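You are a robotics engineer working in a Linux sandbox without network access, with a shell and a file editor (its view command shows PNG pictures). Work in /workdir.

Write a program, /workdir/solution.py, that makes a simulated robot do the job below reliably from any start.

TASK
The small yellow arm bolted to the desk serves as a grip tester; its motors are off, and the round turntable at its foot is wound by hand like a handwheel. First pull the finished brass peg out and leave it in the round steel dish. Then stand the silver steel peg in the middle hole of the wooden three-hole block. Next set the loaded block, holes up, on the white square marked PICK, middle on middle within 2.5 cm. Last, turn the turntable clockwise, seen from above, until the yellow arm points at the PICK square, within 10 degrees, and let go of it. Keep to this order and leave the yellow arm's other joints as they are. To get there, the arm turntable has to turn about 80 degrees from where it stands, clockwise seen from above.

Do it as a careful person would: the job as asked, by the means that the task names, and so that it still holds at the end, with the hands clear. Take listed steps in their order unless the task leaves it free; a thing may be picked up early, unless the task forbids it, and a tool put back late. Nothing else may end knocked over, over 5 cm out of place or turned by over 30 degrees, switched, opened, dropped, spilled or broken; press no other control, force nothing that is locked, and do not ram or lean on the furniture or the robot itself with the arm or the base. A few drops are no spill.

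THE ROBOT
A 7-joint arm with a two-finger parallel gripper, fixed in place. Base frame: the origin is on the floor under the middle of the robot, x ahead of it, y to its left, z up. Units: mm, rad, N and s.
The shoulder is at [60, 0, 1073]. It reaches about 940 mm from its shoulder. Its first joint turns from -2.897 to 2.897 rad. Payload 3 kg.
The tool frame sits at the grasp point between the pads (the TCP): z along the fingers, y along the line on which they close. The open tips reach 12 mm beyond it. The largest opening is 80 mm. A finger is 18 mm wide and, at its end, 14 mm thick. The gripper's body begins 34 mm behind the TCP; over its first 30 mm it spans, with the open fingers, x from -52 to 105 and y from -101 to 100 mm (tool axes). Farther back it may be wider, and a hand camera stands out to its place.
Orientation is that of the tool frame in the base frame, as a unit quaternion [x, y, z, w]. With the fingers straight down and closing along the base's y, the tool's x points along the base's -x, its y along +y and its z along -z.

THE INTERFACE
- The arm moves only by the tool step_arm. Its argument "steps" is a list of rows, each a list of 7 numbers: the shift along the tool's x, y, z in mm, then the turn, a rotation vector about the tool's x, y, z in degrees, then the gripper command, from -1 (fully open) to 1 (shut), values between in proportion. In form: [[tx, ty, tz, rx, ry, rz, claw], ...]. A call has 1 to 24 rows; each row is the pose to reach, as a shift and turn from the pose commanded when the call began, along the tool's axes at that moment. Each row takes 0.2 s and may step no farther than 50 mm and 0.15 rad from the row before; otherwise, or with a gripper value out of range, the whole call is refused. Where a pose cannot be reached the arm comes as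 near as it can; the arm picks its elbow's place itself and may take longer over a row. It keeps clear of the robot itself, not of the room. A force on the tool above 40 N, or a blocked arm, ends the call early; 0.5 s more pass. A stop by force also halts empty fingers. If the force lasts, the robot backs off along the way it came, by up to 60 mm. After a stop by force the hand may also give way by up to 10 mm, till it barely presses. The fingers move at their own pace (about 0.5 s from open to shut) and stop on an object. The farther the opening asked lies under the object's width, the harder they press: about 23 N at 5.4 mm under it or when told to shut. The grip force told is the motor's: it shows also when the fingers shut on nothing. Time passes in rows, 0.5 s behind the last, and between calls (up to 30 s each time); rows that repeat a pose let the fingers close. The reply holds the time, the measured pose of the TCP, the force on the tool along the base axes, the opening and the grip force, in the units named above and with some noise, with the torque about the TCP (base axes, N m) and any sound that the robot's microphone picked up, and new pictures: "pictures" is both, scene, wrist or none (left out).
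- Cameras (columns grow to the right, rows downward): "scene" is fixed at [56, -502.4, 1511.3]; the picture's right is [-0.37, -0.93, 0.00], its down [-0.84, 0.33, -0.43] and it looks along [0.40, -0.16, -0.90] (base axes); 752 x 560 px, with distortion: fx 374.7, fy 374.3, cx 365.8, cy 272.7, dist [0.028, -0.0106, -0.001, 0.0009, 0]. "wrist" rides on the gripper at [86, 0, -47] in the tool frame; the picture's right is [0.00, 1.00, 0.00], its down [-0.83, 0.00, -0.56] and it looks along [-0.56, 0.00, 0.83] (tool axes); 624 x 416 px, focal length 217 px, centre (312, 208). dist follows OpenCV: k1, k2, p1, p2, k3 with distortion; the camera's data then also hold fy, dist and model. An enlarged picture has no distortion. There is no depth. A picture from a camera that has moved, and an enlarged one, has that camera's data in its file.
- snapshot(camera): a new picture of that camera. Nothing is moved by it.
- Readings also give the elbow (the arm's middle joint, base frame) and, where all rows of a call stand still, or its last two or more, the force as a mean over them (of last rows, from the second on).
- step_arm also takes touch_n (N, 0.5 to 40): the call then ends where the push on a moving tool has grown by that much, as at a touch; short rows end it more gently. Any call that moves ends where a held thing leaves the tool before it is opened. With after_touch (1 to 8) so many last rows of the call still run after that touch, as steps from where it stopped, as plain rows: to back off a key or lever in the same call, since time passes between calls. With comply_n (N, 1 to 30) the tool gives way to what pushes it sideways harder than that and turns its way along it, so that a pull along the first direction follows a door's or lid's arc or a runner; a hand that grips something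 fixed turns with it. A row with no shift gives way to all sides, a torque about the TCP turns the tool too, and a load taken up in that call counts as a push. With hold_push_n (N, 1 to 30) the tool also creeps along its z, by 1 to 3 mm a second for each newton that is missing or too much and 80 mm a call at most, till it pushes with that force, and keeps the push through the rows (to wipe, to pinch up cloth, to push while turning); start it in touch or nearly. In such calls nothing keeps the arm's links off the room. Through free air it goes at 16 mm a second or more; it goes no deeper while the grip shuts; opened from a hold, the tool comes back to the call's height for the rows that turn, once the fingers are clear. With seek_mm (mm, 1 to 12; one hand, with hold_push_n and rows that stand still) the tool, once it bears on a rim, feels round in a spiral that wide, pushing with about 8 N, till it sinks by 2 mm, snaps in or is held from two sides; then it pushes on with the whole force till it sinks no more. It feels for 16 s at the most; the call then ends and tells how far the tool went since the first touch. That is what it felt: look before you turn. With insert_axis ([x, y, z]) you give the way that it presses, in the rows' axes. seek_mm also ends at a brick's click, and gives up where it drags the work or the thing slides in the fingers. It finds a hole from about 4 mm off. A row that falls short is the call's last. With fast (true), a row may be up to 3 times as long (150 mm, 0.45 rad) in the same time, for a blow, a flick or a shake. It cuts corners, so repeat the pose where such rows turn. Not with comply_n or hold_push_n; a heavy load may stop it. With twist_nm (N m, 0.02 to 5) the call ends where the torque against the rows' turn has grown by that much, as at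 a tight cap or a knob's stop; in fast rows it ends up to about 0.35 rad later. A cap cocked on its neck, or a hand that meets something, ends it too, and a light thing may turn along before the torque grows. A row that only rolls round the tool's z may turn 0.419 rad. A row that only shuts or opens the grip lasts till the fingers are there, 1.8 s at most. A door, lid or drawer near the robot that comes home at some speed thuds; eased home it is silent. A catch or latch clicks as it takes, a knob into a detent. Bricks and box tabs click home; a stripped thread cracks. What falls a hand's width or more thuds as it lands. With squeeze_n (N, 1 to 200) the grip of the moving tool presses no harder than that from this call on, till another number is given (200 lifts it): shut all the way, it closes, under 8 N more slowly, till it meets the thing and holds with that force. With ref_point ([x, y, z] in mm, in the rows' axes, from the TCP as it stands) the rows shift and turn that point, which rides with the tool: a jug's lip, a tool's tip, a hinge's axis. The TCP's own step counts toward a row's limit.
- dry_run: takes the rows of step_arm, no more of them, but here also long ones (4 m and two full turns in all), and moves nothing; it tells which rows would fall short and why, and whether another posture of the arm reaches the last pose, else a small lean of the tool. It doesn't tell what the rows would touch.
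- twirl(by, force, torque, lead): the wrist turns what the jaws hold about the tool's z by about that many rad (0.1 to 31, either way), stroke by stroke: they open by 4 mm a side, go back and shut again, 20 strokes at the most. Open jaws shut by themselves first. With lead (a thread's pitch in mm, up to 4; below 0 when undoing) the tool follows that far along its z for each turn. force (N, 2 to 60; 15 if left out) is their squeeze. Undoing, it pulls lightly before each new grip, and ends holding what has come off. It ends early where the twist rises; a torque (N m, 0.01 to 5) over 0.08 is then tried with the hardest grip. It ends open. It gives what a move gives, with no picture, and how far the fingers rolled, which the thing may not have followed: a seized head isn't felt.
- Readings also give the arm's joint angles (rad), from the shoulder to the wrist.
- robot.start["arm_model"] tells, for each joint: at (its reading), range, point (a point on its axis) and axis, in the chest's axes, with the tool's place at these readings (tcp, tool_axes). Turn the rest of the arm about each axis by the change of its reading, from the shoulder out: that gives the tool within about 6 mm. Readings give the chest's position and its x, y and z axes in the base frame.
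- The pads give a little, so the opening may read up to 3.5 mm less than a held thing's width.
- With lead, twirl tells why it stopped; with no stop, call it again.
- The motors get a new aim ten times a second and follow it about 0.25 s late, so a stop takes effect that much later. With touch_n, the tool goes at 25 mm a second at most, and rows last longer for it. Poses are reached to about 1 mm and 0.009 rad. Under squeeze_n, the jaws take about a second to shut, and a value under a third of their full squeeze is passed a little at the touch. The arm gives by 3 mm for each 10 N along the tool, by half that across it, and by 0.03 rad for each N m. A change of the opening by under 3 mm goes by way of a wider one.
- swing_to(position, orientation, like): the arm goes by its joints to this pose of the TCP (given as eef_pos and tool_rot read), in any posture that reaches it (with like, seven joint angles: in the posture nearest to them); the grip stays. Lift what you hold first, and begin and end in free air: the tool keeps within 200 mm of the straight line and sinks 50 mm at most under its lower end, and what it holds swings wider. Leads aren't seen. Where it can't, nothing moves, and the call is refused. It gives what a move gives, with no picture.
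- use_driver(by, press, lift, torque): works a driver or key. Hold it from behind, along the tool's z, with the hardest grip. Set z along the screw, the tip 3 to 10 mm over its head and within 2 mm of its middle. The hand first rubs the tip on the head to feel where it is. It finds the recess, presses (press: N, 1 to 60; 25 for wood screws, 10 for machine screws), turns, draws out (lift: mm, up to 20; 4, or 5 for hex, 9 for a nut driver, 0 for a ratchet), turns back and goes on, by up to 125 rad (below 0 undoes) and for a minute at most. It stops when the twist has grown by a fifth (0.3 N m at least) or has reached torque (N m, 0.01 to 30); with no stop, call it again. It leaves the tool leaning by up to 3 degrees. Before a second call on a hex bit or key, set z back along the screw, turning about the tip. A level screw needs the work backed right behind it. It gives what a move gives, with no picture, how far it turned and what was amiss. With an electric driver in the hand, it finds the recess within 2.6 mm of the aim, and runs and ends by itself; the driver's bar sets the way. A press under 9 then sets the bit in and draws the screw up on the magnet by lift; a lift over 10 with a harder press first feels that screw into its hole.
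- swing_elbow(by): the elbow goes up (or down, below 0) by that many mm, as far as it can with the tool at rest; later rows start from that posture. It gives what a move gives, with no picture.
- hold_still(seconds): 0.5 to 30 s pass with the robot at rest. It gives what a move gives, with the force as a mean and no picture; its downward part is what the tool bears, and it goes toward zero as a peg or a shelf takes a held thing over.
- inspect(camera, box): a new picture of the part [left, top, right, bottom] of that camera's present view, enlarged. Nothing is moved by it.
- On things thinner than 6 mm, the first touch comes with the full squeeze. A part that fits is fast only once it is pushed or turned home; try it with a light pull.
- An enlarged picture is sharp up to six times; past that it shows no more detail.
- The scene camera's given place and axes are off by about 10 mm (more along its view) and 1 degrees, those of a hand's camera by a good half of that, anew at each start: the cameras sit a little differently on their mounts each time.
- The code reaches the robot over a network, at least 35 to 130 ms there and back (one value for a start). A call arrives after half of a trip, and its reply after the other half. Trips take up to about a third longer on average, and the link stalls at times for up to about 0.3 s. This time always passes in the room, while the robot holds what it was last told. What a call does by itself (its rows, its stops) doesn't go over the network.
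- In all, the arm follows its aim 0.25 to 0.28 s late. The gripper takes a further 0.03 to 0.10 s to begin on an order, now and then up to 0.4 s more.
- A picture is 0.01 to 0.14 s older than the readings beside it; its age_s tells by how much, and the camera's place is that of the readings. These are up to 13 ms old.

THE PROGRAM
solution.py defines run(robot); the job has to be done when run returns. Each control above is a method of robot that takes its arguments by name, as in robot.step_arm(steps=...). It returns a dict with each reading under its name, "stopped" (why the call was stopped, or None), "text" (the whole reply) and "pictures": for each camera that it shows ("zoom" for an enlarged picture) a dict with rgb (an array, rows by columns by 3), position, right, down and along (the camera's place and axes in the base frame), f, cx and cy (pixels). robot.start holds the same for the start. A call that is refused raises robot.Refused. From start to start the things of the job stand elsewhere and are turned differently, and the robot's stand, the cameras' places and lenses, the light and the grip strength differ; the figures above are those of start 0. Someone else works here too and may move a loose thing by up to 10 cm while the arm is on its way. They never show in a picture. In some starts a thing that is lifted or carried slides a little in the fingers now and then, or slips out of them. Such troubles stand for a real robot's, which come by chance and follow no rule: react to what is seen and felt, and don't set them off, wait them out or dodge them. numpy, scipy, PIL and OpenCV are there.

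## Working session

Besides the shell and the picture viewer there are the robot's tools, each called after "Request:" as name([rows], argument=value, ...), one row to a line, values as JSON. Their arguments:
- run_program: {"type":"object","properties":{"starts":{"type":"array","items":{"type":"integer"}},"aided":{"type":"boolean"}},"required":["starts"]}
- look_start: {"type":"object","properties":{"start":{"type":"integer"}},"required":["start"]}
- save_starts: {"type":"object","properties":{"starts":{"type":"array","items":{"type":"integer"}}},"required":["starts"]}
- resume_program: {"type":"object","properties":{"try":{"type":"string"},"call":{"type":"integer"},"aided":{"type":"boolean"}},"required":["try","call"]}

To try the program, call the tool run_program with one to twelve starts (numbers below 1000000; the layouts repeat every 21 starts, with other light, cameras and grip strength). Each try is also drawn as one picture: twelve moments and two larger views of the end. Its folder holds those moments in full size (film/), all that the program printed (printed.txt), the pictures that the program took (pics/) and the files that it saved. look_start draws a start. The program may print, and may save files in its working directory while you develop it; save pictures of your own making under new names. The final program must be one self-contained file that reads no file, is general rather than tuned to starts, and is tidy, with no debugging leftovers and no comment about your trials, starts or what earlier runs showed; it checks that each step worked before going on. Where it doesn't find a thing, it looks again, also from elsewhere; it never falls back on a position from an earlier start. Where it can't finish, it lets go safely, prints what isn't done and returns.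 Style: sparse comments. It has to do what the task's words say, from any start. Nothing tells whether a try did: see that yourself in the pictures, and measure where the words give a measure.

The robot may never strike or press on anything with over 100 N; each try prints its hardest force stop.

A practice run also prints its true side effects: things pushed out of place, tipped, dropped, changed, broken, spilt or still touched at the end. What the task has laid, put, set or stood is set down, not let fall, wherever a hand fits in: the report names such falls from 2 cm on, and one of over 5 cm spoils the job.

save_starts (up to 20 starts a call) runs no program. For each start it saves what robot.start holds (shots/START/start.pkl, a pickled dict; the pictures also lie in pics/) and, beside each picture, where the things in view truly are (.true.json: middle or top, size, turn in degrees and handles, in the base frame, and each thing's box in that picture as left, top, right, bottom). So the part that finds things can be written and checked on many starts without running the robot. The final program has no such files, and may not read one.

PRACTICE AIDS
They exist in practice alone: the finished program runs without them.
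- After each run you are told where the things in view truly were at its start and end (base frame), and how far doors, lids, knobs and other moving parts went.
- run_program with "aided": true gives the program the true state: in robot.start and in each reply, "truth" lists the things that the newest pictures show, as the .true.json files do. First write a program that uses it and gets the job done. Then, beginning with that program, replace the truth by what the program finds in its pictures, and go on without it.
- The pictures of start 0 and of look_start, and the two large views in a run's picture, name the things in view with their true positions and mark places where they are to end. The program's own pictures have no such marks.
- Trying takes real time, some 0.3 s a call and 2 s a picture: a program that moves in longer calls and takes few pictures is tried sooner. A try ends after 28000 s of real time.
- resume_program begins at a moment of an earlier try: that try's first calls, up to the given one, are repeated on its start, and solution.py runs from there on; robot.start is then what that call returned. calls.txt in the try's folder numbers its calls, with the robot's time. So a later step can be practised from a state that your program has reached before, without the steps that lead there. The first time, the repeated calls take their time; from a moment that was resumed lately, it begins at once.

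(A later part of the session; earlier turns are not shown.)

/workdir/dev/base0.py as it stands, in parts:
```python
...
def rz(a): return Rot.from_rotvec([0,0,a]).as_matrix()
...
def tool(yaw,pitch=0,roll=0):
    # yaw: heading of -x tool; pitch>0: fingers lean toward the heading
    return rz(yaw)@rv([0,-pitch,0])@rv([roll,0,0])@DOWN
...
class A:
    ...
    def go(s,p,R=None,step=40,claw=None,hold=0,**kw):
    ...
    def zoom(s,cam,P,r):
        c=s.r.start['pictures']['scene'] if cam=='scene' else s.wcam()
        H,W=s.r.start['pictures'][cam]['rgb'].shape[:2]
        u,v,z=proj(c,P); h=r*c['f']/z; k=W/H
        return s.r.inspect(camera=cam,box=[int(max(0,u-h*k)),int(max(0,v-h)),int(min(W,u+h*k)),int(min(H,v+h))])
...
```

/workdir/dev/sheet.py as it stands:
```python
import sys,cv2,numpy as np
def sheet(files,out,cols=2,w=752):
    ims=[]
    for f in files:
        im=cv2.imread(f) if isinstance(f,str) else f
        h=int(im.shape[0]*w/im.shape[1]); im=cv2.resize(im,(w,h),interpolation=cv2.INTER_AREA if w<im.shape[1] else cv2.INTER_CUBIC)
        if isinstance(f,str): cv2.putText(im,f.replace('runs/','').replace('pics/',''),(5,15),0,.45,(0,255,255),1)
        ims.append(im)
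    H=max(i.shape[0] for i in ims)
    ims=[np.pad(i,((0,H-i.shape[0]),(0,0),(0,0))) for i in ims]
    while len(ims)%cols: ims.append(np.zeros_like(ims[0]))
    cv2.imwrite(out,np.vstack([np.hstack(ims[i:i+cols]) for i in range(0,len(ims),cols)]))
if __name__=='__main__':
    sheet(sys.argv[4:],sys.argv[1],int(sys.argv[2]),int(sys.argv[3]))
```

```bash
cd /workdir; cat dev/base0.py > solution.py; cat >> solution.py <<'EOF'
def run(robot):
    a=A(robot)
    T={t['name']:t for t in robot.start['truth']}
    c=np.array(T['arm turntable']['pivot'])*[1,1,0]
    pk=np.array(T['pick sticker']['top']); D=np.arctan2(*(c-pk)[1::-1])
    def pose(th,tab=None,lead=0,out=0):
        tab=th if tab is None else tab
        y,p,s=[np.interp(tab,[2,25,45,60,80],v) for v in ([-47,-44,-37,-28,-12],[75,76,79,80,78],[158,162,173,180,180])]
        R=tool(D+np.radians(y),np.radians(p))@rz(np.radians(s))
        dep=np.interp(tab,[0,80],[6,3])
        return c+rz(D+np.radians(180+th))@[32+lead,-34,848]-R@[0,-14,dep+out],R
    def rep(n):
        th=[t['now'] for t in a.o['truth'] if t['name']=='arm turntable']
        print('   >>',n,'|F|',np.round(np.linalg.norm(a.o['contact_force']),1),'th',th)
    pre=c+rz(D)@[-280,60,1000]
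    a.go(pre,tool(D+1.5,0),claw=1)
    a.go(pre,tool(D+3.0,0))
    a.go(pre+rz(D)@[50,0,-40],tool(D-.45,.9)@rz(np.pi))
    p,R=pose(80,lead=8,out=50); a.go(p,R)
    a.go(*pose(80,lead=8),step=10)
    a.go(*pose(80,lead=0),step=2); rep('contact')
    for t0 in (80,60,40,20):
        p0,R0=pose(t0);rows=[]
        for t in np.linspace(t0,t0-20,7)[1:]:
            p,R=pose(t); rows.append([float(x) for x in [*(R0.T@(p-p0)),*Rot.from_matrix(R0.T@R).as_rotvec(degrees=True),1]])
        a.o=robot.step_arm(steps=rows,pictures='wrist'); print(np.round(a.p-p,1),a.o['contact_force'],a.o['stopped'],a.o['joint angles']); rep(t0-20)
    a.zoom('scene',a.p+[-80,0,50],250)
    p,R=pose(0,lead=6); a.go(p,R); rep('off')
    p,R=pose(0,lead=6,out=40); a.go(p,R); rep('out')
    a.go(p+rz(D)@[-60,90,80],R); robot.snapshot(camera='wrist'); rep('away')
EOF
```

```text
(no output)
```

Request:
run_program(starts=[5,16], aided=true)

```text
start 5: the program ran to its end; ended at 24 s after 15 calls; force stops 0; side effects: none; picture: runs/006_start5/film.png
truly, at the start (base frame, mm): brass peg middle [677.0, 55.0, 796.0], turned -90.0 degrees; steel parts dish middle [786.0, 279.0, 777.0], turned -91.0 degrees; steel peg middle [590.0, 360.0, 790.0], turned -90.0 degrees; peg hole b top [677.0, 5.0, 766.0], turned -90.0 degrees; peg block middle [677.0, 5.0, 773.0], turned -90.0 degrees; pick sticker top [720.0, 130.0, 760.0], turned -90.0 degrees; arm turntable middle [950.0, 130.0, 852.0], turned to 80.0 degrees (shut 0.0, open 90.0); emergency stop knob middle [690.0, 380.0, 836.0], slid to 0.0 (shut 0.0, open 7.0); test cube middle [605.0, 30.0, 772.0], turned -99.0 degrees; test cube middle [613.0, -42.0, 772.0], turned -85.0 degrees; test cube middle [605.0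, -114.0, 772.0], turned -71.0 degrees
truly, at the end (base frame, mm): brass peg middle [677.0, 55.0, 796.0], turned -90.0 degrees; steel parts dish middle [786.0, 279.0, 777.0], turned -91.0 degrees; steel peg middle [590.0, 360.0, 790.0], turned -90.0 degrees; peg hole b top [677.0, 5.0, 766.0], turned -90.0 degrees; peg block middle [677.0, 5.0, 773.0], turned -90.0 degrees; pick sticker top [720.0, 130.0, 760.0], turned -90.0 degrees; arm turntable middle [950.0, 130.0, 852.0], turned to 4.5 degrees (shut 0.0, open 90.0); left gripper jaw middle [733.0, 140.0, 923.0], slid to 0.0 (shut 0.0, open 21.0); forearm link middle [789.0, 117.0, 998.0], turned to 55.2 degrees (shut 0.0, open 120.0); upper arm link middle [899.0, 126.0, 948.0], turned to 35.1 degrees (shut 0.0, open 85.0); arm wrist link middle [735.0, 113.0, 963.0], turned to 90.0 degrees (shut 0.0, open 90.0); emergency stop knob middle [690.0, 380.0, 836.0], slid to 0.0 (shut 0.0, open 7.0); bench scale tare button middle [914.0, 310.0, 779.0], slid to -0.0 (shut 0.0, open 2.0); right gripper jaw middle [737.0, 86.0, 923.0], slid to 0.0 (shut 0.0, open 21.0); bench scale middle [1000.0, 365.0, 769.0], turned -90.0 degrees; test cube middle [605.0, 30.0, 772.0], turned -99.0 degrees
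truly, parts that move: arm turntable turns from 0 (shut) to 90 (open) degrees: 80 at the start, 4.5 to 80 on the way, 4.5 at the end; emergency stop knob slides from 0 (shut) to 7 (open) mm: 0 at the start, 0 to 0 on the way, 0 at the end; upper arm link turns from 0 (shut) to 85 (open) degrees: 35 at the start, 35 to 35.1 on the way, 35.1 at the end; forearm link turns from 0 (shut) to 120 (open) degrees: 55 at the start, 55 to 55.2 on the way, 55.2 at the end; bench scale tare button slides from 0 (shut) to 2 (open) mm: -0 at the start, -0 to -0 on the way, -0 at the end; left gripper jaw slides from 0 (shut) to 21 (open) mm: 0 at the start, 0 to 0 on the way, 0 at the end; arm wrist link turns from 0 (shut) to 90 (open) degrees: 90 at the start, 90 to 90 on the way, 90 at the end; right gripper jaw slides from 0 (shut) to 21 (open) mm: 0 at the start, 0 to 0 on the way, 0 at the end
go [ 670.  190. 1000.] err [ 0.  -0.6 -0.6] [0.0015 0.0014 0.0015] F [0.5, -0.2, 0.4] T [0.01, 0.0, -0.01] w 0.0 None [ 0.29  0.34  0.02  1.8  -0.    1.   -1.2 ]
go [ 670.  190. 1000.] err [-0.5  0.1  1.1] [-0.0023 -0.0038  0.0055] F [0.0, 0.0, 0.9] T [-0.03, 0.02, 0.0] w 0.0 None [ 0.1   0.34  0.22  1.8  -0.09  1.   -2.65]
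go [720. 190. 960.] err [ 0.3  0.3 -0.2] [ 0.0045  0.0029 -0.0031] F [0.1, -0.3, 0.3] T [-0.01, 0.01, 0.03] w 0.0 None [ 0.61  0.42 -0.3   1.95 -1.37  0.5  -1.15]
go [856.   93.6 859. ] err [-2.45 -2.6   1.58] [ 0.0005  0.0015 -0.0044] F [0.2, 1.2, 0.8] T [0.02, 0.05, -0.05] w 0.0 None [ 0.46  0.92 -0.38  1.5  -2.47  0.57 -0.18]
go [903.8  83.4 848.6] err [ 1.11  0.87 -1.52] [-0.0079 -0.0005 -0.0007] F [0.2, -1.2, 0.1] T [0.0, 0.01, -0.03] w 0.0 None [ 0.36  1.11 -0.36  1.18 -2.39  0.47 -0.29]
go [905.2  91.3 848.6] err [ 1.82  0.39 -0.12] [ 0.005  -0.0006 -0.0005] F [0.3, -1.0, 0.8] T [0.0, -0.02, 0.03] w 0.0 None [ 0.36  1.11 -0.35  1.17 -2.37  0.46 -0.3 ]
   >> contact |F| 1.3 th [80.0]
[ 3.2 -8.7  0.1] [1.3, -13.0, 1.9] None [0.417, 1.117, -0.312, 1.204, -1.888, 0.71, -0.651]
   >> 60 |F| 13.2 th [76.8]
[ 1.  -8.8 -0.2] [-3.3, -13.7, 0.8] None [0.419, 1.155, -0.23, 1.119, -1.625, 0.88, -1.031]
   >> 40 |F| 14.1 th [58.4]
[-1.9 -6.5 -0.6] [-13.1, -11.9, 2.1] None [0.41, 1.223, -0.161, 0.97, -1.478, 0.997, -1.33]
   >> 20 |F| 17.8 th [34.4]
[-1.2 -2.7 -0.9] [-10.6, -7.0, 3.1] None [0.401, 1.347, -0.12, 0.745, -1.408, 1.066, -1.501]
   >> 0 |F| 13.1 th [5.2]
go [899.5 158.4 854.6] err [ 2.32 -1.99 -0.12] [-0.0018 -0.002   0.0016] F [-0.6, -8.4, 0.7] T [0.03, 0.0, -0.16] w 0.0 None [ 0.41  1.32 -0.13  0.8  -1.42  1.06 -1.48]
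   >> off |F| 8.5 th [4.5]
go [873.1 186.7 865. ] err [-0.83  5.05  0.53] [ 0.0001 -0.0015  0.0103] F [-1.1, -0.8, -0.4] T [0.0, 0.01, 0.0] w 0.0 None [ 0.48  1.19 -0.13  1.   -1.43  1.09 -1.4 ]
   >> out |F| 1.4 th [4.5]
go [813.1 276.7 945. ] err [-0.33  1.05 -1.87] [ 0.0009  0.0062 -0.0005] F [1.1, -0.2, -1.0] T [0.03, 0.0, -0.01] w 0.0 None [ 0.62  0.98 -0.09  1.17 -1.37  1.24 -1.43]
   >> away |F| 1.5 th [4.5]

start 16: the program ran to its end; ended at 24 s after 15 calls; force stops 0; side effects: none; picture: runs/006_start16/film.png
truly, at the start (base frame, mm): brass peg middle [317.0, -380.0, 796.0], turned -135.0 degrees; steel parts dish middle [714.0, -407.0, 777.0], turned -29.0 degrees; steel peg middle [601.0, -233.0, 790.0], turned -135.0 degrees; peg hole b top [281.0, -416.0, 766.0], turned -135.0 degrees; peg block middle [281.0, -416.0, 773.0], turned -135.0 degrees; pick sticker top [530.0, -488.0, 760.0], turned -135.0 degrees; arm turntable middle [693.0, -651.0, 852.0], turned to 80.0 degrees (shut 0.0, open 90.0); test cube middle [378.0, -477.0, 772.0], turned -144.0 degrees; test cube middle [333.0, -534.0, 772.0], turned -130.0 degrees; test cube middle [276.0, -579.0, 772.0], turned -116.0 degrees; emergency stop knob middle [686.0, -290.0, 836.0], slid to 0.0 (shut 0.0, open 7.0); test cube middle [231.0, -636.0, 772.0], turned -102.0 degrees
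truly, at the end (base frame, mm): brass peg middle [317.0, -380.0, 796.0], turned -135.0 degrees; steel parts dish middle [714.0, -407.0, 777.0], turned -29.0 degrees; steel peg middle [601.0, -233.0, 790.0], turned -135.0 degrees; peg hole b top [281.0, -416.0, 766.0], turned -135.0 degrees; peg block middle [281.0, -416.0, 773.0], turned -135.0 degrees; pick sticker top [530.0, -488.0, 760.0], turned -135.0 degrees; arm turntable middle [693.0, -651.0, 852.0], turned to 6.8 degrees (shut 0.0, open 90.0); left gripper jaw middle [540.0, -496.0, 923.0], slid to 0.0 (shut 0.0, open 21.0); upper arm link middle [653.0, -619.0, 948.0], turned to 35.1 degrees (shut 0.0, open 85.0); forearm link middle [566.0, -551.0, 998.0], turned to 55.2 degrees (shut 0.0, open 120.0); arm wrist link middle [523.0, -517.0, 963.0], turned to 90.0 degrees (shut 0.0, open 90.0); emergency stop knob middle [686.0, -290.0, 836.0], slid to 0.0 (shut 0.0, open 7.0); bench scale tare button middle [795.0, -498.0, 779.0], slid to -0.0 (shut 0.0, open 2.0); right gripper jaw middle [507.0, -538.0, 923.0], slid to 0.0 (shut 0.0, open 21.0); bench scale middle [894.0, -520.0, 769.0], turned -135.0 degrees; test cube middle [378.0, -477.0, 772.0], turned -144.0 degrees
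truly, parts that move: arm turntable turns from 0 (shut) to 90 (open) degrees: 80 at the start, 6.8 to 80 on the way, 6.8 at the end; emergency stop knob slides from 0 (shut) to 7 (open) mm: 0 at the start, 0 to 0 on the way, 0 at the end; upper arm link turns from 0 (shut) to 85 (open) degrees: 35 at the start, 35 to 35.1 on the way, 35.1 at the end; forearm link turns from 0 (shut) to 120 (open) degrees: 55 at the start, 55 to 55.2 on the way, 55.2 at the end; left gripper jaw slides from 0 (shut) to 21 (open) mm: 0 at the start, 0 to 0 on the way, 0 at the end; right gripper jaw slides from 0 (shut) to 21 (open) mm: 0 at the start, 0 to 0 on the way, 0 at the end; bench scale tare button slides from 0 (shut) to 2 (open) mm: -0 at the start, -0 to -0 on the way, -0 at the end; arm wrist link turns from 0 (shut) to 90 (open) degrees: 90 at the start, 90 to 90 on the way, 90 at the end
go [ 537.4 -410.6 1000. ] err [-1.04  0.98  0.4 ] [-0.0019 -0.0007  0.0004] F [-0.5, 0.3, -0.1] T [-0.03, 0.0, 0.04] w 0.1 None [ 1.48 -0.59 -2.03  1.82 -0.59  1.11 -1.05]
go [ 537.4 -410.6 1000. ] err [ 1.16 -0.72 -0.4 ] [0.0009 0.0018 0.0024] F [-1.0, 0.6, 0.0] T [-0.02, -0.01, 0.0] w 0.1 None [ 1.38 -0.8  -1.83  1.78 -0.83  1.25 -2.43]
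go [ 572.8 -445.9  960. ] err [-1.39 -0.56 -0.3 ] [ 0.0009 -0.0037 -0.0071] F [-0.1, 1.1, 0.4] T [-0.01, 0.0, 0.02] w 0.1 None [ 1.59 -0.58 -2.18  2.02 -1.9   0.76 -1.19]
go [ 600.8 -610.2  859. ] err [0.74 7.54 3.98] [ 0.0159  0.0114 -0.0075] F [1.2, -0.2, -0.1] T [0.01, 0.02, -0.01] w 0.1 None [ 2.08 -0.92 -2.85  1.48 -2.86  0.63 -0.43]
go [ 627.4 -651.3  848.6] err [-0.59  0.06 -0.42] [ 0.0028  0.0057 -0.0098] F [-0.4, 0.1, 0.7] T [0.01, 0.03, -0.01] w 0.1 None [ 2.09 -1.14 -2.84  1.12 -2.85  0.5  -0.51]
go [ 633.9 -646.7  848.6] err [0.95 0.27 0.28] [ 0.0031 -0.0015 -0.0002] F [-0.4, 0.3, -0.5] T [0.02, -0.01, -0.02] w 0.1 None [ 2.1  -1.14 -2.83  1.11 -2.86  0.5  -0.51]
   >> contact |F| 0.7 th [80.0]
[-5.2 -8.2  1.2] [-5.3, -9.4, 0.5] None [2.047, -1.15, -2.665, 1.241, -2.574, 0.867, -0.796]
   >> 60 |F| 10.8 th [79.0]
[-7.9 -8.3  0.7] [-11.8, -7.2, 0.7] None [2.077, -1.19, -2.581, 1.215, -2.384, 1.066, -1.103]
   >> 40 |F| 13.8 th [63.7]
[-9.  -3.6  0.6] [-20.1, 5.0, 2.6] None [2.101, -1.246, -2.496, 1.141, -2.286, 1.169, -1.356]
   >> 20 |F| 20.9 th [40.2]
[-5.1  0.2  0.2] [-14.6, 7.6, 2.2] None [2.162, -1.306, -2.48, 1.021, -2.25, 1.194, -1.459]
   >> 0 |F| 16.6 th [9.3]
go [ 677.4 -595.2  854.6] err [-0.05 -3.8   0.48] [ 0.      0.0013 -0.0007] F [-10.6, -0.7, 2.5] T [-0.01, -0.04, -0.1] w 0.1 None [ 2.16 -1.31 -2.48  1.02 -2.24  1.19 -1.48]
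   >> off |F| 10.9 th [6.8]
go [ 678.7 -556.6  865. ] err [ 4.4   2.69 -0.57] [0.0035 0.0027 0.0122] F [-0.5, -0.6, 0.2] T [-0.02, 0.04, -0.03] w 0.1 None [ 2.15 -1.21 -2.46  1.21 -2.23  1.28 -1.42]
   >> out |F| 0.8 th [6.8]
go [ 699.9 -450.5  945. ] err [ 0.08  1.02 -1.57] [-0.0009 -0.      0.0003] F [0.5, 1.0, 0.5] T [-0.01, 0.01, 0.0] w 0.1 None [ 2.17 -0.99 -2.35  1.48 -2.1   1.49 -1.39]
   >> away |F| 1.2 th [6.8]
```

```bash
cd /workdir; cat > dev/p1_motion.py <<'EOF'
"""Brass peg into the dish, steel peg into the block, block onto PICK, yellow arm turned to PICK."""
import itertools

import cv2
import numpy as np
from scipy import ndimage
from scipy.optimize import least_squares
from scipy.spatial.transform import Rotation

DEG = np.pi / 180
UP = np.array([0.0, 0.0, 1.0])
SHOULDER = np.array([60.0, 0.0, 1073.0])

# Sizes in mm.
DESK = 760.0
PEG = np.array([14.0, 14.0, 60.0])
BLOCK = np.array([150.0, 50.0, 26.0])
HOLE, HOLE_PITCH, HOLE_DEPTH = 16.0, 50.0, 20.0
BLOCK_TOP = DESK + BLOCK[2]
DISH_RADIUS, DISH_RIM, DISH_FLOOR = 59.0, DESK + 34, DESK + 3
KNOB_RADIUS, KNOB_TOP = 21.0, DESK + 83
STICKER = 64.0


class Retry(Exception):
    """The step in hand did not work; look again and start it over."""


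class GiveUp(Exception):
    """The job cannot be finished."""


# ---------------------------------------------------------------- geometry

def turn(vector):
    return Rotation.from_rotvec(vector).as_matrix()


def turn_of(matrix):
    return Rotation.from_matrix(matrix).as_rotvec()


def rz(angle):
    c, s = np.cos(angle), np.sin(angle)
    return np.array([[c, -s, 0], [s, c, 0], [0, 0, 1]])


def wrap(angle, period=2 * np.pi):
    return (angle + period / 2) % period - period / 2


def azimuth(vector):
    return np.arctan2(vector[1], vector[0])


def at(point, z):
    return np.array([point[0], point[1], z], float)


def apart(a, b):
    return np.hypot(a[0] - b[0], a[1] - b[1])


def tool(heading, lean=0.0):
    """Fingers down, the camera looking toward `heading`, the fingers leaning that way by `lean`."""
    return rz(heading) @ turn([0, -lean, 0]) @ np.diag([-1.0, 1.0, -1.0])


def tilt_and_heading(p, R):
    """Splits an orientation; the heading is unwrapped into the range of the last joint."""
    axis = np.cross(-UP, R[:, 2])
    sine = np.linalg.norm(axis)
    tilt = axis * np.arctan2(sine, -R[2, 2]) / max(sine, 1e-9)
    middle = azimuth(p - 207 * R[:, 2] - SHOULDER) + 45 * DEG
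    return tilt, middle + wrap(azimuth(-(turn(-tilt) @ R)[:, 0]) - middle)


def between(a, b, step, turn_step=0.13):
    """Evenly spaced poses after pose a, up to pose b."""
    (tilt_a, head_a), (tilt_b, head_b) = tilt_and_heading(*a), tilt_and_heading(*b)
    swing = np.hypot(np.linalg.norm(tilt_b - tilt_a), head_b - head_a)
    count = int(np.ceil(max(np.linalg.norm(b[0] - a[0]) / step, swing / turn_step, 1)))
    return [(a[0] + s * (b[0] - a[0]), turn(tilt_a + s * (tilt_b - tilt_a)) @ tool(head_a + s * (head_b - head_a)))
            for s in np.arange(1, count + 1) / count]


def chain(poses, step, turn_step=0.13):
    return [pose for a, b in zip(poses, poses[1:]) for pose in between(a, b, step, turn_step)]


def raised(pose, by):
    return pose[0] + by * UP, pose[1]


def within_reach(p, R):
    flange = p - 207 * R[:, 2]
    inward = SHOULDER - flange
    inward = inward - R[:, 2] * (inward @ R[:, 2])
    stretch = np.linalg.norm(flange + 88 * inward / np.linalg.norm(inward) - SHOULDER)
    twist = tilt_and_heading(p, R)[1] - azimuth(flange - SHOULDER)
    return 225 < stretch < 706 and -108 * DEG < twist < 198 * DEG


def swing_between(a, b):
    return abs(tilt_and_heading(*a)[1] - tilt_and_heading(*b)[1])


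class Box:
    def __init__(self, centre, size, R=np.eye(3)):
        self.centre, self.half, self.R = np.array(centre, float), np.array(size, float) / 2, R

    def distance(self, points):
        q = np.abs((points - self.centre) @ self.R) - self.half
        return np.linalg.norm(np.maximum(q, 0), axis=-1) + np.minimum(q.max(-1), 0)

    def corners(self):
        return np.array(list(itertools.product((-1, 1), repeat=3))) * self.half @ self.R.T + self.centre

    def surface(self, spacing=6.0):
        axes = [np.linspace(-h, h, int(2 * h / spacing) + 2) for h in self.half]
        grid = np.stack(np.meshgrid(*axes), -1).reshape(-1, 3)
        return grid[(np.abs(grid) >= self.half - 1e-6).any(1)] @ self.R.T + self.centre

    def placed(self, p, R):
        return Box(p + R @ self.centre, 2 * self.half, R @ self.R)

    def seen_from(self, p, R):
        return Box((self.centre - p) @ R, 2 * self.half, R.T @ self.R)


def ring(centre, radius, z, count=60):
    angles = np.arange(count) * 2 * np.pi / count
    return np.c_[centre[0] + radius * np.cos(angles), centre[1] + radius * np.sin(angles), np.full(count, z)]


HAND = [Box([0, 0, -49], [44, 202, 30]), Box([0, 0, -82], [64, 204, 36]), Box([-36, 0, -64], [32, 36, 52]),
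        Box([94, 0, -58], [28, 28, 28], turn([0, -34 * DEG, 0])), Box([60, 0, -80], [76, 12, 14], turn([0, -30 * DEG, 0])),
        Box([0, 0, -130], [90, 180, 60]), Box([0, 0, -225], [110, 110, 130])]


def fingers(opening):
    return [box for side in (-1, 1) for box in (Box([0, side * (opening / 2 + 7), 1], [18, 14, 22]),
                                                Box([0, side * (opening / 2 + 16), -22], [20, 22, 24]))]


def clearance(pose, boxes, points, floor=True):
    """Least distance from boxes that ride on the tool to the points and to the desk."""
    p, R = pose
    near = (points[np.linalg.norm(points - p + 60 * R[:, 2], axis=1) < 240] - p) @ R
    gaps = [box.distance(near).min() for box in boxes if len(near)]
    if floor:
        gaps += [p[2] + R[2] @ box.centre - np.abs(R[2] @ box.R) @ box.half - DESK for box in boxes]
    return min(gaps, default=np.inf)


# ---------------------------------------------------------------- motion

class Arm:
    def __init__(self, robot):
        self.robot = robot
        self.read(robot.start)
        self.aim = self.pose
        self.claw = -1.0 if self.width > 75 else 1.0

    def read(self, reply):
        self.p = np.array(reply["eef_pos"], float)
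        self.R = Rotation.from_quat(reply["tool_rot"]).as_matrix()
        self.pose = (self.p, self.R)
        self.width = reply["grip_width"]
        self.force = np.array(reply["contact_force"], float)
        self.joints = np.array(reply["joint angles"], float)
        self.stopped = reply["stopped"]

    def rows(self, poses):
        p0, R0 = self.aim
        return [[float(v) for v in (*((p - p0) @ R0), *turn_of(R0.T @ R) / DEG, self.claw)] for p, R in poses]

    def step(self, poses, **options):
        """Runs the poses; False if the arm was stopped on the way."""
        for first in range(0, len(poses), 20):
            part = poses[first:first + 20]
            self.read(self.robot.step_arm(steps=self.rows(part), **options))
            self.aim = self.pose if self.stopped else part[-1]
            if self.stopped:
                return False
        return True

    def go(self, *poses, step=45.0, turn_step=0.13):
        """A move through free air."""
        if not self.step(chain([self.aim, *poses], step, turn_step)):
            raise Retry(f"a move was stopped: {self.stopped}")
        p, R = self.aim
        if np.linalg.norm(self.p - p) > 8:
            self.aim = self.pose
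            raise Retry("the arm fell short of a pose")
        self.aim = ((p + self.p) / 2, turn(turn_of(self.R @ R.T) / 2) @ R)

    def offset(self, pose):
        """The aim that brings the measured pose to `pose`."""
        return self.aim[0] + pose[0] - self.p, pose[1] @ self.R.T @ self.aim[1]

    def settle(self, pose, tolerance=0.4, tries=4):
        for attempt in range(tries):
            if apart(self.p, pose[0]) < tolerance and abs(self.p[2] - pose[0][2]) < 2:
                break
            gain = 1.0 if attempt == 0 else 0.6
            p, R = self.offset(pose)
            self.step(between(self.aim, (self.aim[0] + gain * (p - self.aim[0]), R if attempt == 0 else self.aim[1]), 10))

    def feel(self, shift, force, step=3.0):
        """Moves by `shift` or until a touch; True on a touch."""
        return not self.step(between(self.aim, (self.aim[0] + shift, self.aim[1]), step), touch_n=force)

    def grip(self, opening, rows=3):
        self.claw = float(np.clip(1 - opening / 40, -1, 1))
        self.step([self.aim] * rows)

    def can_follow(self, *poses):
        path = chain([self.aim, *poses], 150, 0.6)
        reply = self.robot.dry_run(steps=self.rows(path[-24:]))
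        return "would fall short: row" not in reply["text"]

    def swing(self, pose):
        """Goes to the pose by the joints, into the plain elbow-up posture."""
        bearing = azimuth(pose[0] - SHOULDER)
        like = [bearing, 0.0, 0.0, 2.0, 0.0, 1.2, bearing - tilt_and_heading(*pose)[1]]
        try:
            self.read(self.robot.swing_to(position=pose[0].tolist(), like=[float(q) for q in like],
                                          orientation=Rotation.from_matrix(pose[1]).as_quat().tolist()))
            self.aim = self.pose
        except self.robot.Refused:
            self.go(pose)

EOF
cat > dev/p3_aided.py <<'EOF'
import json
LOG=open('log.jsonl','w')
def log(*a):
    LOG.write(json.dumps(['note',' '.join(str(np.round(x,2)) if isinstance(x,(np.ndarray,float)) else str(x) for x in a)])+'\n'); LOG.flush()
class Spy:
    def __init__(s,r):
        s.r=r; s.start=r.start; s.Refused=r.Refused; s.T={}; s.n=0; s.take(r.start)
    def take(s,o):
        cubes=[t for t in o.get('truth',[]) if t['name']=='test cube']
        for t in o.get('truth',[]):
            if t['name']!='test cube': s.T[t['name']]=t
        for t in cubes: s.T['cube%d'%t['yaw']]=t
    def __getattr__(s,name):
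        def f(**kw):
            o=getattr(s.r,name)(**kw); s.take(o); s.n+=1
            LOG.write(json.dumps([name,s.n,{k:v for k,v in kw.items() if k!='steps'},{k:v for k,v in o.items() if k not in('pictures','truth')},{k:v for k,v in s.T.items() if k in('brass peg','steel peg','peg block','steel parts dish','arm turntable','pick sticker','emergency stop knob')}])+'\n'); LOG.flush()
            return o
        return f
def wcam(arm):
    R=arm.R
    return arm.p+R@[86,0,-47],np.array([R@[0,1,0],R@[-.827,0,-.562],R@[-.562,0,.827]])
def zoom(robot,arm,P,r):
    c,M=wcam(arm); d=M@(np.array(P)-c); u,v=312+217.3*d[0]/d[2],208+217.3*d[1]/d[2]; h=max(35,r*217.3*np.linalg.norm(d)/d[2]**2); h=min(h,208)
    u=np.clip(u,1.5*h,624-1.5*h); v=np.clip(v,h,416-h)
    robot.inspect(camera='wrist',box=[int(u-1.5*h),int(v-h),int(u+1.5*h),int(v+h)])
def run(real):
    robot=Spy(real); arm=Arm(robot); T=robot.T
    C=lambda n:np.array(T[n].get('centre',T[n].get('top')),float)
    Y=lambda n:T[n]['yaw']*DEG
    tt=C('arm turntable'); b=azimuth(tt-SHOULDER)
    def obstacles(*skip):
        D=azimuth(tt-C('pick sticker')); pts=[]
        e=at(tt,0)+rz(D)@[-260,250,0]
        pts+=[Box(at(e,788),[70,70,56],rz(D)).surface()]+[ring(e,r,843,30) for r in (21,14,7)]
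        pts+=[ring(tt,55,820),ring(tt,55,790),Box(at(tt,860),[66,80,76],rz(D+260*DEG)).surface(),Box(at(tt,940)+rz(D+260*DEG)@[105,0,0],[250,70,160],rz(D+260*DEG)).surface(12)]
        pts+=[Box(at(tt,770)+rz(D)@[50,235,0],[170,140,20],rz(D)).surface(10)]
        for n,t in T.items():
            if n in skip: continue
            if n.startswith('cube') or n in('brass peg','steel peg','peg block'): pts.append(Box(t['centre'],t['size'],rz(Y(n))).surface())
            if n=='steel parts dish': pts+=[ring(C(n),59,794),ring(C(n),53,778),ring(C(n),47,766)]
        return np.vstack(pts)
    def best(cands,check):
        cands=sorted(cands,key=lambda c:c[0])
        for c in cands[:8]:
            if check(c): log('chose',c[0],c[2:],len(cands)); return c
            log('dry-run refused',c[0],c[2:])
        raise GiveUp('no pose')
    def cost(g): return 4*max(0,14-g)+20*max(0,4-g)
    def room(pose,opening,pts,lifts=(0,15,35)): return min(clearance(raised(pose,h),HAND+fingers(opening),pts,floor=False) for h in lifts)
    def hover(P,heading,h,r):
        for lean in (0,15,30):
            hs=[x for x in heading if within_reach(at(P,P[2]+h),tool(x,lean*DEG))]
            if hs: break
        x=min(hs,key=lambda x:swing_between(arm.pose,(P,tool(x))))
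        arm.go((at(arm.p,max(arm.p[2],890)),arm.R),(at(P,P[2]+h),tool(x,lean*DEG))); robot.snapshot(camera='wrist'); zoom(robot,arm,P,r)
    def carry(held,goal,pts,low):
        start=arm.pose; opts=[]
        mid=between(start,goal,1e9,1e9); d=goal[0]-start[0]; side=np.cross(UP,d); side/=np.linalg.norm(side)
        for off in (0,-60,60,-120,120):
            for z in np.arange(max(start[0][2],goal[0][2])+low,1000,10):
                a,c=(at(start[0],z),start[1]),(at(goal[0],z),goal[1])
                path=between(a,c,20,.15); n=len(path)
                path=[(p+side*off*np.sin(np.pi*(i+1)/n),R) for i,(p,R) in enumerate(path)]
                if all(clearance(q,HAND+fingers(arm.width)+[held],pts)>9 for q in [a]+path):
                    if all(within_reach(*q) for q in path[::3]+[c]): opts.append((z+abs(off)*.15,[a]+path,off,z))
                    break
        o=min(opts,key=lambda o:o[0]); log('carry',o[2:])
        arm.go(*o[1],step=30)
    try:
        polar=lambda r,a,z:at(SHOULDER+rz(b+a*DEG)@[r,0,0],z)
        arm.swing((polar(500,6,1080),tool(b+6*DEG,-22*DEG))); log('swing',arm.joints,arm.stopped)
        for pose in (None,(polar(560,20,1010),tool(b+90*DEG,-25*DEG)),(polar(620,-2,930),tool(b+180*DEG,-15*DEG))):
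            if pose: arm.go(pose)
            robot.snapshot(camera='wrist')
            zoom(robot,arm,C('pick sticker'),55)
            if pose is None:
                zoom(robot,arm,at(tt,880),170); zoom(robot,arm,C('steel peg'),110)
        hs=lambda n:[Y(n)+k*np.pi/2 for k in range(4)]
        # brass
        hover(at(C('peg block'),786),hs('peg block')[1::2],140,85)
        pts=obstacles('brass peg'); P=C('brass peg'); cands=[]
        for h in hs('brass peg'):
            for lean in (36,30,20):
                pose=(at(P,816),tool(h,lean*DEG))
                if within_reach(*pose) and within_reach(*raised(pose,80)):
                    g=min(room(pose,32,pts),clearance(pose,HAND,pts)); cands.append((cost(g)+(36-lean)*1.5+3*swing_between(arm.pose,pose),pose,round(h/DEG),lean,round(g)))
        _,pose,_,lean,_=best(cands,lambda c:arm.can_follow(raised(c[1],80),c[1]))
        arm.claw=1-32/40; arm.go(raised(pose,80),raised(pose,32)); robot.snapshot(camera='wrist'); arm.settle(raised(pose,32),.7,2)
        log('touch',arm.feel(-32*UP,4,5)); arm.grip(0); log('width',arm.width)
        held=Box(P,PEG,rz(Y('brass peg'))).seen_from(*arm.pose)
        arm.go(raised(arm.aim,32),step=8); zoom(robot,arm,arm.p-20*UP,45)
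        pts=obstacles('brass peg'); Dc=C('steel parts dish'); cands=[]
        for h in np.arange(0,360,15)*DEG:
            for l2 in (-28,-22,-15,-8):
                R=tool(h,l2*DEG); o=held.placed(np.zeros(3),R); p=at(Dc-o.centre,DISH_FLOOR-o.corners()[:,2].min())
                if within_reach(p,R) and within_reach(p+60*UP,R):
                    g=room((p,R),26,pts); cands.append((cost(g)+max(0,62-lean+l2)*1.5+3*swing_between(arm.pose,(p,R)),(p,R),round(h/DEG),l2,round(g)))
        _,pose,*_=best(cands,lambda c:arm.can_follow(raised(c[1],60),c[1]))
        carry(held,pose,pts,0); robot.snapshot(camera='wrist')
        arm.go(raised(pose,12),step=20); log('touch',arm.feel(-20*UP,3,2),arm.p-pose[0]); arm.grip(26); arm.go(raised(arm.aim,90),step=25); arm.claw=-1
        robot.snapshot(camera='wrist'); zoom(robot,arm,Dc,70)
        # steel
        P=C('steel peg'); pts=obstacles('steel peg'); cands=[]
        for h in hs('steel peg'):
            pose=(at(P,809),tool(h))
            if within_reach(*pose):
                g=room(pose,32,pts); cands.append((cost(g)+3*swing_between(arm.pose,pose),pose,round(h/DEG),round(g)))
        _,pose,*_=best(cands,lambda c:arm.can_follow(raised(c[1],100),c[1]))
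        arm.go(raised(pose,100)); robot.snapshot(camera='wrist'); P=C('steel peg'); zoom(robot,arm,P+15*UP,40); P=C('steel peg')
        pose=(at(P,809),tool(azimuth(-pose[1][:,0])+wrap(Y('steel peg')-azimuth(-pose[1][:,0]),np.pi/2)))
        arm.claw=1-32/40; arm.go(raised(pose,32)); arm.settle(raised(pose,32)); zoom(robot,arm,P+15*UP,40)
        log('touch',arm.feel(-32*UP,4,5),arm.p-pose[0]); arm.grip(0); log('width',arm.width)
        held=Box(P,PEG,rz(Y('steel peg'))).seen_from(*arm.pose); zoom(robot,arm,arm.p-20*UP,45)
        arm.go(raised(arm.aim,15),step=8); robot.snapshot(camera='scene')
        for k in range(2):
            B=C('peg block'); cands=[]
            for h in hs('peg block'):
                R=tool(h); p=at(B,816)-R@held.centre
                if within_reach(p,R): cands.append((3*swing_between(arm.pose,(p,R)),(p,R),round(h/DEG)))
            _,pose,*_=best(cands,lambda c:arm.can_follow(raised(c[1],20),c[1]))
            if k==0: carry(held,raised(pose,22),obstacles('steel peg'),0); robot.snapshot(camera='wrist')
        arm.go(raised(pose,6),step=15); arm.settle(raised(pose,4),.3); log('err',arm.p-pose[0]); zoom(robot,arm,arm.p-25*UP,45)
        log('touch',arm.feel(-29*UP,4,2),arm.p-pose[0]); arm.grip(30); arm.go(raised(arm.aim,100),step=25); arm.claw=-1
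        robot.snapshot(camera='wrist'); zoom(robot,arm,C('peg block'),85)
        # block
        B=C('peg block'); pts=obstacles('peg block'); cands=[]
        for h in hs('peg block')[::2]:
            for off in (-38,38,44):
                for op in (72,62):
                    pose=(at(B,777)+rz(h)@[off,0,0],tool(h))
                    if within_reach(*pose):
                        g=room(pose,op,pts); cands.append((cost(g)+(72-op)*.5+abs(off)*.5+3*swing_between(arm.pose,pose),pose,round(h/DEG),off,op,round(g)))
        _,pose,_,_,op,_=best(cands,lambda c:arm.can_follow(raised(c[1],100),c[1]))
        arm.claw=1-op/40; arm.go(raised(pose,110),raised(pose,60)); robot.snapshot(camera='wrist'); arm.go(raised(pose,25)); arm.settle(raised(pose,25),.7,2)
        log('touch',arm.feel(-25*UP,4,5),arm.p-pose[0]); arm.grip(0); log('width',arm.width)
        held=Box(B,BLOCK,rz(Y('peg block'))).seen_from(*arm.pose)
        arm.go(raised(arm.aim,15),step=8); robot.snapshot(camera='wrist')
        pts=obstacles('peg block','steel peg'); cands=[]
        for h in np.arange(0,360,15)*DEG+azimuth(-arm.R[:,0]):
            R=tool(h); p=at(C('pick sticker'),773)-R@held.centre
            if within_reach(p,R):
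                g=min(room((p,R),66,pts),clearance((p,R),[held],pts,False)); cands.append((cost(g)+10*swing_between(arm.pose,(p,R)),(p,R),round(h/DEG),round(g)))
        _,pose,*_=best(cands,lambda c:arm.can_follow(raised(c[1],40),c[1]))
        carry(held,pose,pts,0); robot.snapshot(camera='wrist')
        arm.go(raised(pose,8),step=15); log('touch',arm.feel(-16*UP,5,2),arm.p-pose[0]); arm.grip(66); arm.go(raised(arm.aim,130),step=25); arm.claw=-1
        robot.snapshot(camera='wrist')
        # turntable
        D=azimuth(tt-C('pick sticker')); c=at(tt,0)
        def stroke(th,lead=0,out=0):
            y,p,s=[np.interp(th,[2,25,45,60,80],v) for v in ([-47,-44,-37,-28,-12],[75,76,79,80,78],[158,162,173,180,180])]
            R=tool(D+y*DEG,p*DEG)@rz(s*DEG)
            return c+rz(D+(180+th)*DEG)@[32+lead,-34,846]-R@[0,-14,np.interp(th,[0,80],[6,1])+out],R
        arm.go((c+rz(D)@[-230,20,930],tool(D,0))); robot.snapshot(camera='wrist'); zoom(robot,arm,at(tt,820),110)
        arm.claw=1
        arm.go((c+rz(D)@[-230,40,970],tool(D+np.pi)),(c+rz(D)@[-190,40,930],tool(D-.45,.9)@rz(np.pi)),stroke(80,8,50)); robot.snapshot(camera='wrist')
        arm.go(stroke(80,8),step=10); log('joints',arm.joints)
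        for th in list(np.arange(78,4,-6))+[2,2]:
            ok=arm.step(between(arm.aim,arm.offset(stroke(th)),2.5,.05))
            now=T['arm turntable']['now']; A=rz(D+(180+now)*DEG)
            log('turn',th,now,'corner',(c+A@[32,-36,846]-arm.p)@arm.R,(c+A@[32,-30,846]-arm.p)@arm.R,'F',arm.force@A,arm.joints,arm.stopped)
        arm.step(between(arm.aim,(arm.p+stroke(2,7)[0]-stroke(2)[0],arm.R),3)); log('off',arm.force,T['arm turntable']['now'])
        arm.go(stroke(2,7,40),step=10); arm.claw=-1; arm.go((arm.p+rz(D)@[-60,110,90],arm.R)); robot.snapshot(camera='wrist')
        arm.go((c+rz(D)@[-220,220,1000],tool(D+200*DEG,-30*DEG)),(c+rz(D)@[-200,210,960],tool(D-65*DEG,10*DEG))); robot.snapshot(camera='wrist')
        print('done',T['arm turntable']['now'])
    except (Retry,GiveUp) as e:
        print('FAILED',e); log('FAILED',e); robot.snapshot(camera='scene'); arm.grip(80); arm.go(raised(arm.aim,100)); robot.snapshot(camera='wrist')
EOF
cat > dev/notes.py <<'EOF'
import sys,json
for d in sys.argv[1:]:
    print('==',d)
    for l in open(d+'/log.jsonl'):
        r=json.loads(l)
        if r[0]=='note': print(r[1][:230])
EOF
cat dev/p1_motion.py dev/p3_aided.py > solution.py
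```

```text
(no output)
```

Request:
run_program(starts=[0], aided=true)

```text
start 0: the program ran to its end; ended at 132 s after 108 calls; force stops 0; side effects: none; picture: runs/007_start0/film.png
truly, at the start (base frame, mm): brass peg middle [173.0, -763.0, 796.0], turned -180.0 degrees; steel parts dish middle [312.0, -752.0, 777.0], turned 18.0 degrees; steel peg middle [260.0, -540.0, 790.0], turned -180.0 degrees; peg hole b top [123.0, -763.0, 766.0], turned -180.0 degrees; peg block middle [123.0, -763.0, 773.0], turned -180.0 degrees; pick sticker top [30.0, -670.0, 760.0], turned -180.0 degrees; arm turntable middle [30.0, -900.0, 852.0], turned to 80.0 degrees (shut 0.0, open 90.0); emergency stop knob middle [280.0, -640.0, 836.0], slid to 0.0 (shut 0.0, open 7.0)
truly, at the end (base frame, mm): brass peg middle [309.0, -758.0, 778.0], turned -136.0 degrees; steel parts dish middle [312.0, -752.0, 777.0], turned 18.0 degrees; steel peg middle [30.0, -669.0, 796.0], turned 180.0 degrees; peg hole b top [30.0, -668.0, 766.0], turned 180.0 degrees; peg block middle [30.0, -668.0, 773.0], turned 180.0 degrees; pick sticker top [30.0, -670.0, 760.0], turned -180.0 degrees; arm turntable middle [30.0, -900.0, 852.0], turned to 3.8 degrees (shut 0.0, open 90.0); emergency stop knob middle [280.0, -640.0, 836.0], slid to 0.0 (shut 0.0, open 7.0); left gripper jaw middle [42.0, -683.0, 922.0], slid to 0.0 (shut 0.0, open 21.0); arm wrist link middle [16.0, -684.0, 962.0], turned to 90.0 degrees (shut 0.0, open 90.0); forearm link middle [19.0, -738.0, 997.0], turned to 55.3 degrees (shut 0.0, open 120.0); bench scale tare button middle [210.0, -864.0, 779.0], slid to -0.0 (shut 0.0, open 2.0); right gripper jaw middle [-11.0, -686.0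, 922.0], slid to 0.0 (shut 0.0, open 21.0); upper arm link middle [26.0, -849.0, 948.0], turned to 35.2 degrees (shut 0.0, open 85.0); bench scale middle [265.0, -950.0, 769.0], turned 180.0 degrees; test cube middle [-70.0, -555.0, 772.0], turned 171.0 degrees
truly, parts that move: arm turntable turns from 0 (shut) to 90 (open) degrees: 80 at the start, 3.8 to 80 on the way, 3.8 at the end; emergency stop knob slides from 0 (shut) to 7 (open) mm: 0 at the start, 0 to 0 on the way, 0 at the end; upper arm link turns from 0 (shut) to 85 (open) degrees: 35 at the start, 35 to 35.2 on the way, 35.2 at the end; forearm link turns from 0 (shut) to 120 (open) degrees: 55 at the start, 55 to 55.3 on the way, 55.3 at the end; bench scale tare button slides from 0 (shut) to 2 (open) mm: -0 at the start, -0 to -0 on the way, -0 at the end; left gripper jaw slides from 0 (shut) to 21 (open) mm: 0 at the start, 0 to 0 on the way, 0 at the end; arm wrist link turns from 0 (shut) to 90 (open) degrees: 90 at the start, 90 to 90 on the way, 90 at the end; right gripper jaw slides from 0 (shut) to 21 (open) mm: 0 at the start, 0 to 0 on the way, 0 at the end
done 3.8
```

```bash
cd /workdir; python3 dev/notes.py runs/007_start0; grep -o '"stopped": "[^"]*"' runs/007_start0/log.jsonl | cut -c1-120| sort | uniq -c; python3 dev/sheet.py dev/a.png 4 480 $(ls runs/007_start0/pics/*.png | tail -n +3)
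```

```text
== runs/007_start0
swing [-1.39  0.09 -0.11  1.89  0.01  1.55 -0.01] None
dry-run refused 9.42 (-90, 36, 15)
chose 14.36 (0, 30, 14) 7
touch False
width 13.8
chose 29.05 (60, -15, 14) 32
carry (0, np.float64(856.3))
touch True [1.79 0.14 8.37]
chose 7.85 (-90, 27) 3
touch False [1.4 1.5 0.7]
width 14.0
chose 0.02 (-90,) 4
carry (0, np.float64(857.7))
chose 0.01 (-90,) 4
err [-0.11  0.21  4.  ]
touch True [-0.31 -0.99 -0.3 ]
chose 26.69 (0, 44, 72, 16) 12
touch False [ 1.2  1.4 -1.9]
width 49.9
chose 0.0 (0, 78) 20
carry (0, np.float64(791.1))
touch True [-0.2   0.21  0.39]
joints [-1.34  1.18 -0.47  1.1  -2.81  0.39  0.16]
turn 78 80.0 corner [ -0.44 -13.87  -1.42] [  0.81 -14.24   4.43] F [ 0.15 -0.28 -0.5 ] [-1.33  1.19 -0.49  1.07 -2.7   0.36  0.09] None
turn 72 80.0 corner [  0.24 -12.35   2.66] [  1.37 -13.26   8.48] F [ 4.98  4.03 -0.3 ] [-1.28  1.19 -0.55  1.12 -2.46  0.39 -0.06] None
turn 66 78.2 corner [  0.87 -11.47   6.64] [  1.95 -12.7   12.41] F [9.82 4.81 0.4 ] [-1.24  1.18 -0.57  1.16 -2.26  0.42 -0.2 ] None
turn 60 70.5 corner [ 1.12 -9.9   6.84] [  2.16 -10.8   12.68] F [15.99  0.68  0.8 ] [-1.22  1.17 -0.57  1.19 -2.08  0.47 -0.34] None
turn 54 64.6 corner [  0.77 -10.62   6.45] [  1.89 -11.25  12.31] F [16.33 -1.99  0.9 ] [-1.21  1.16 -0.56  1.2  -1.93  0.5  -0.52] None
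turn 48 55.1 corner [  0.63 -10.75   6.14] [  1.8  -10.68  12.02] F [22.08 -6.66  2.2 ] [-1.21  1.16 -0.53  1.21 -1.82  0.54 -0.66] None
turn 42 48.1 corner [ 0.57 -7.79  6.02] [ 1.68 -7.18 11.89] F [21.43 -5.76  1.6 ] [-1.2   1.16 -0.5   1.2  -1.73  0.59 -0.8 ] None
turn 36 44.9 corner [ 0.38 -7.86  6.17] [ 1.53 -7.1  12.01] F [20.94 -4.21  1.1 ] [-1.21  1.16 -0.48  1.18 -1.65  0.62 -0.92] None
turn 30 35.0 corner [ 0.25 -9.4   5.51] [ 1.22 -7.76 11.2 ] F [21.92 -4.61 -0.5 ] [-1.22  1.16 -0.45  1.17 -1.59  0.65 -1.04] None
turn 24 26.7 corner [  0.04 -10.87   5.27] [ 0.72 -8.54 10.76] F [18.42 -2.77 -3.6 ] [-1.23  1.16 -0.42  1.15 -1.53  0.68 -1.16] None
turn 18 19.9 corner [  0.05 -11.89   4.67] [ 0.46 -9.03  9.93] F [19.45 -2.68 -5.7 ] [-1.23  1.17 -0.41  1.12 -1.5   0.7  -1.2 ] None
turn 12 14.1 corner [ -0.47 -13.47   3.84] [ -0.3  -10.16   8.85] F [14.8   0.61 -6.  ] [-1.24  1.18 -0.4   1.1  -1.48  0.72 -1.25] None
turn 6 6.3 corner [ -1.74 -14.4    2.87] [ -1.91 -10.58   7.49] F [13.32  3.06 -4.9 ] [-1.25  1.2  -0.38  1.05 -1.44  0.74 -1.32] None
turn 2 4.1 corner [ -1.52 -14.83   2.92] [ -1.81 -10.89   7.44] F [11.42  5.4  -5.  ] [-1.25  1.21 -0.37  1.04 -1.43  0.76 -1.33] None
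turn 2 3.8 corner [ -1.53 -15.15   2.92] [ -1.84 -11.2    7.44] F [ 7.73  7.8  -3.6 ] [-1.25  1.21 -0.37  1.04 -1.43  0.76 -1.34] None
off [-0.2 -0.6  1. ] 3.8
      1 "stopped": "stopped in row 4: the force on the tool changed by as much as was asked; the commanded pose now lies on the 
      1 "stopped": "stopped in row 5: the force on the tool changed by as much as was asked; the commanded pose now lies on the 
      1 "stopped": "stopped in row 7: the force on the tool changed by as much as was asked; the commanded pose now lies on the 
```

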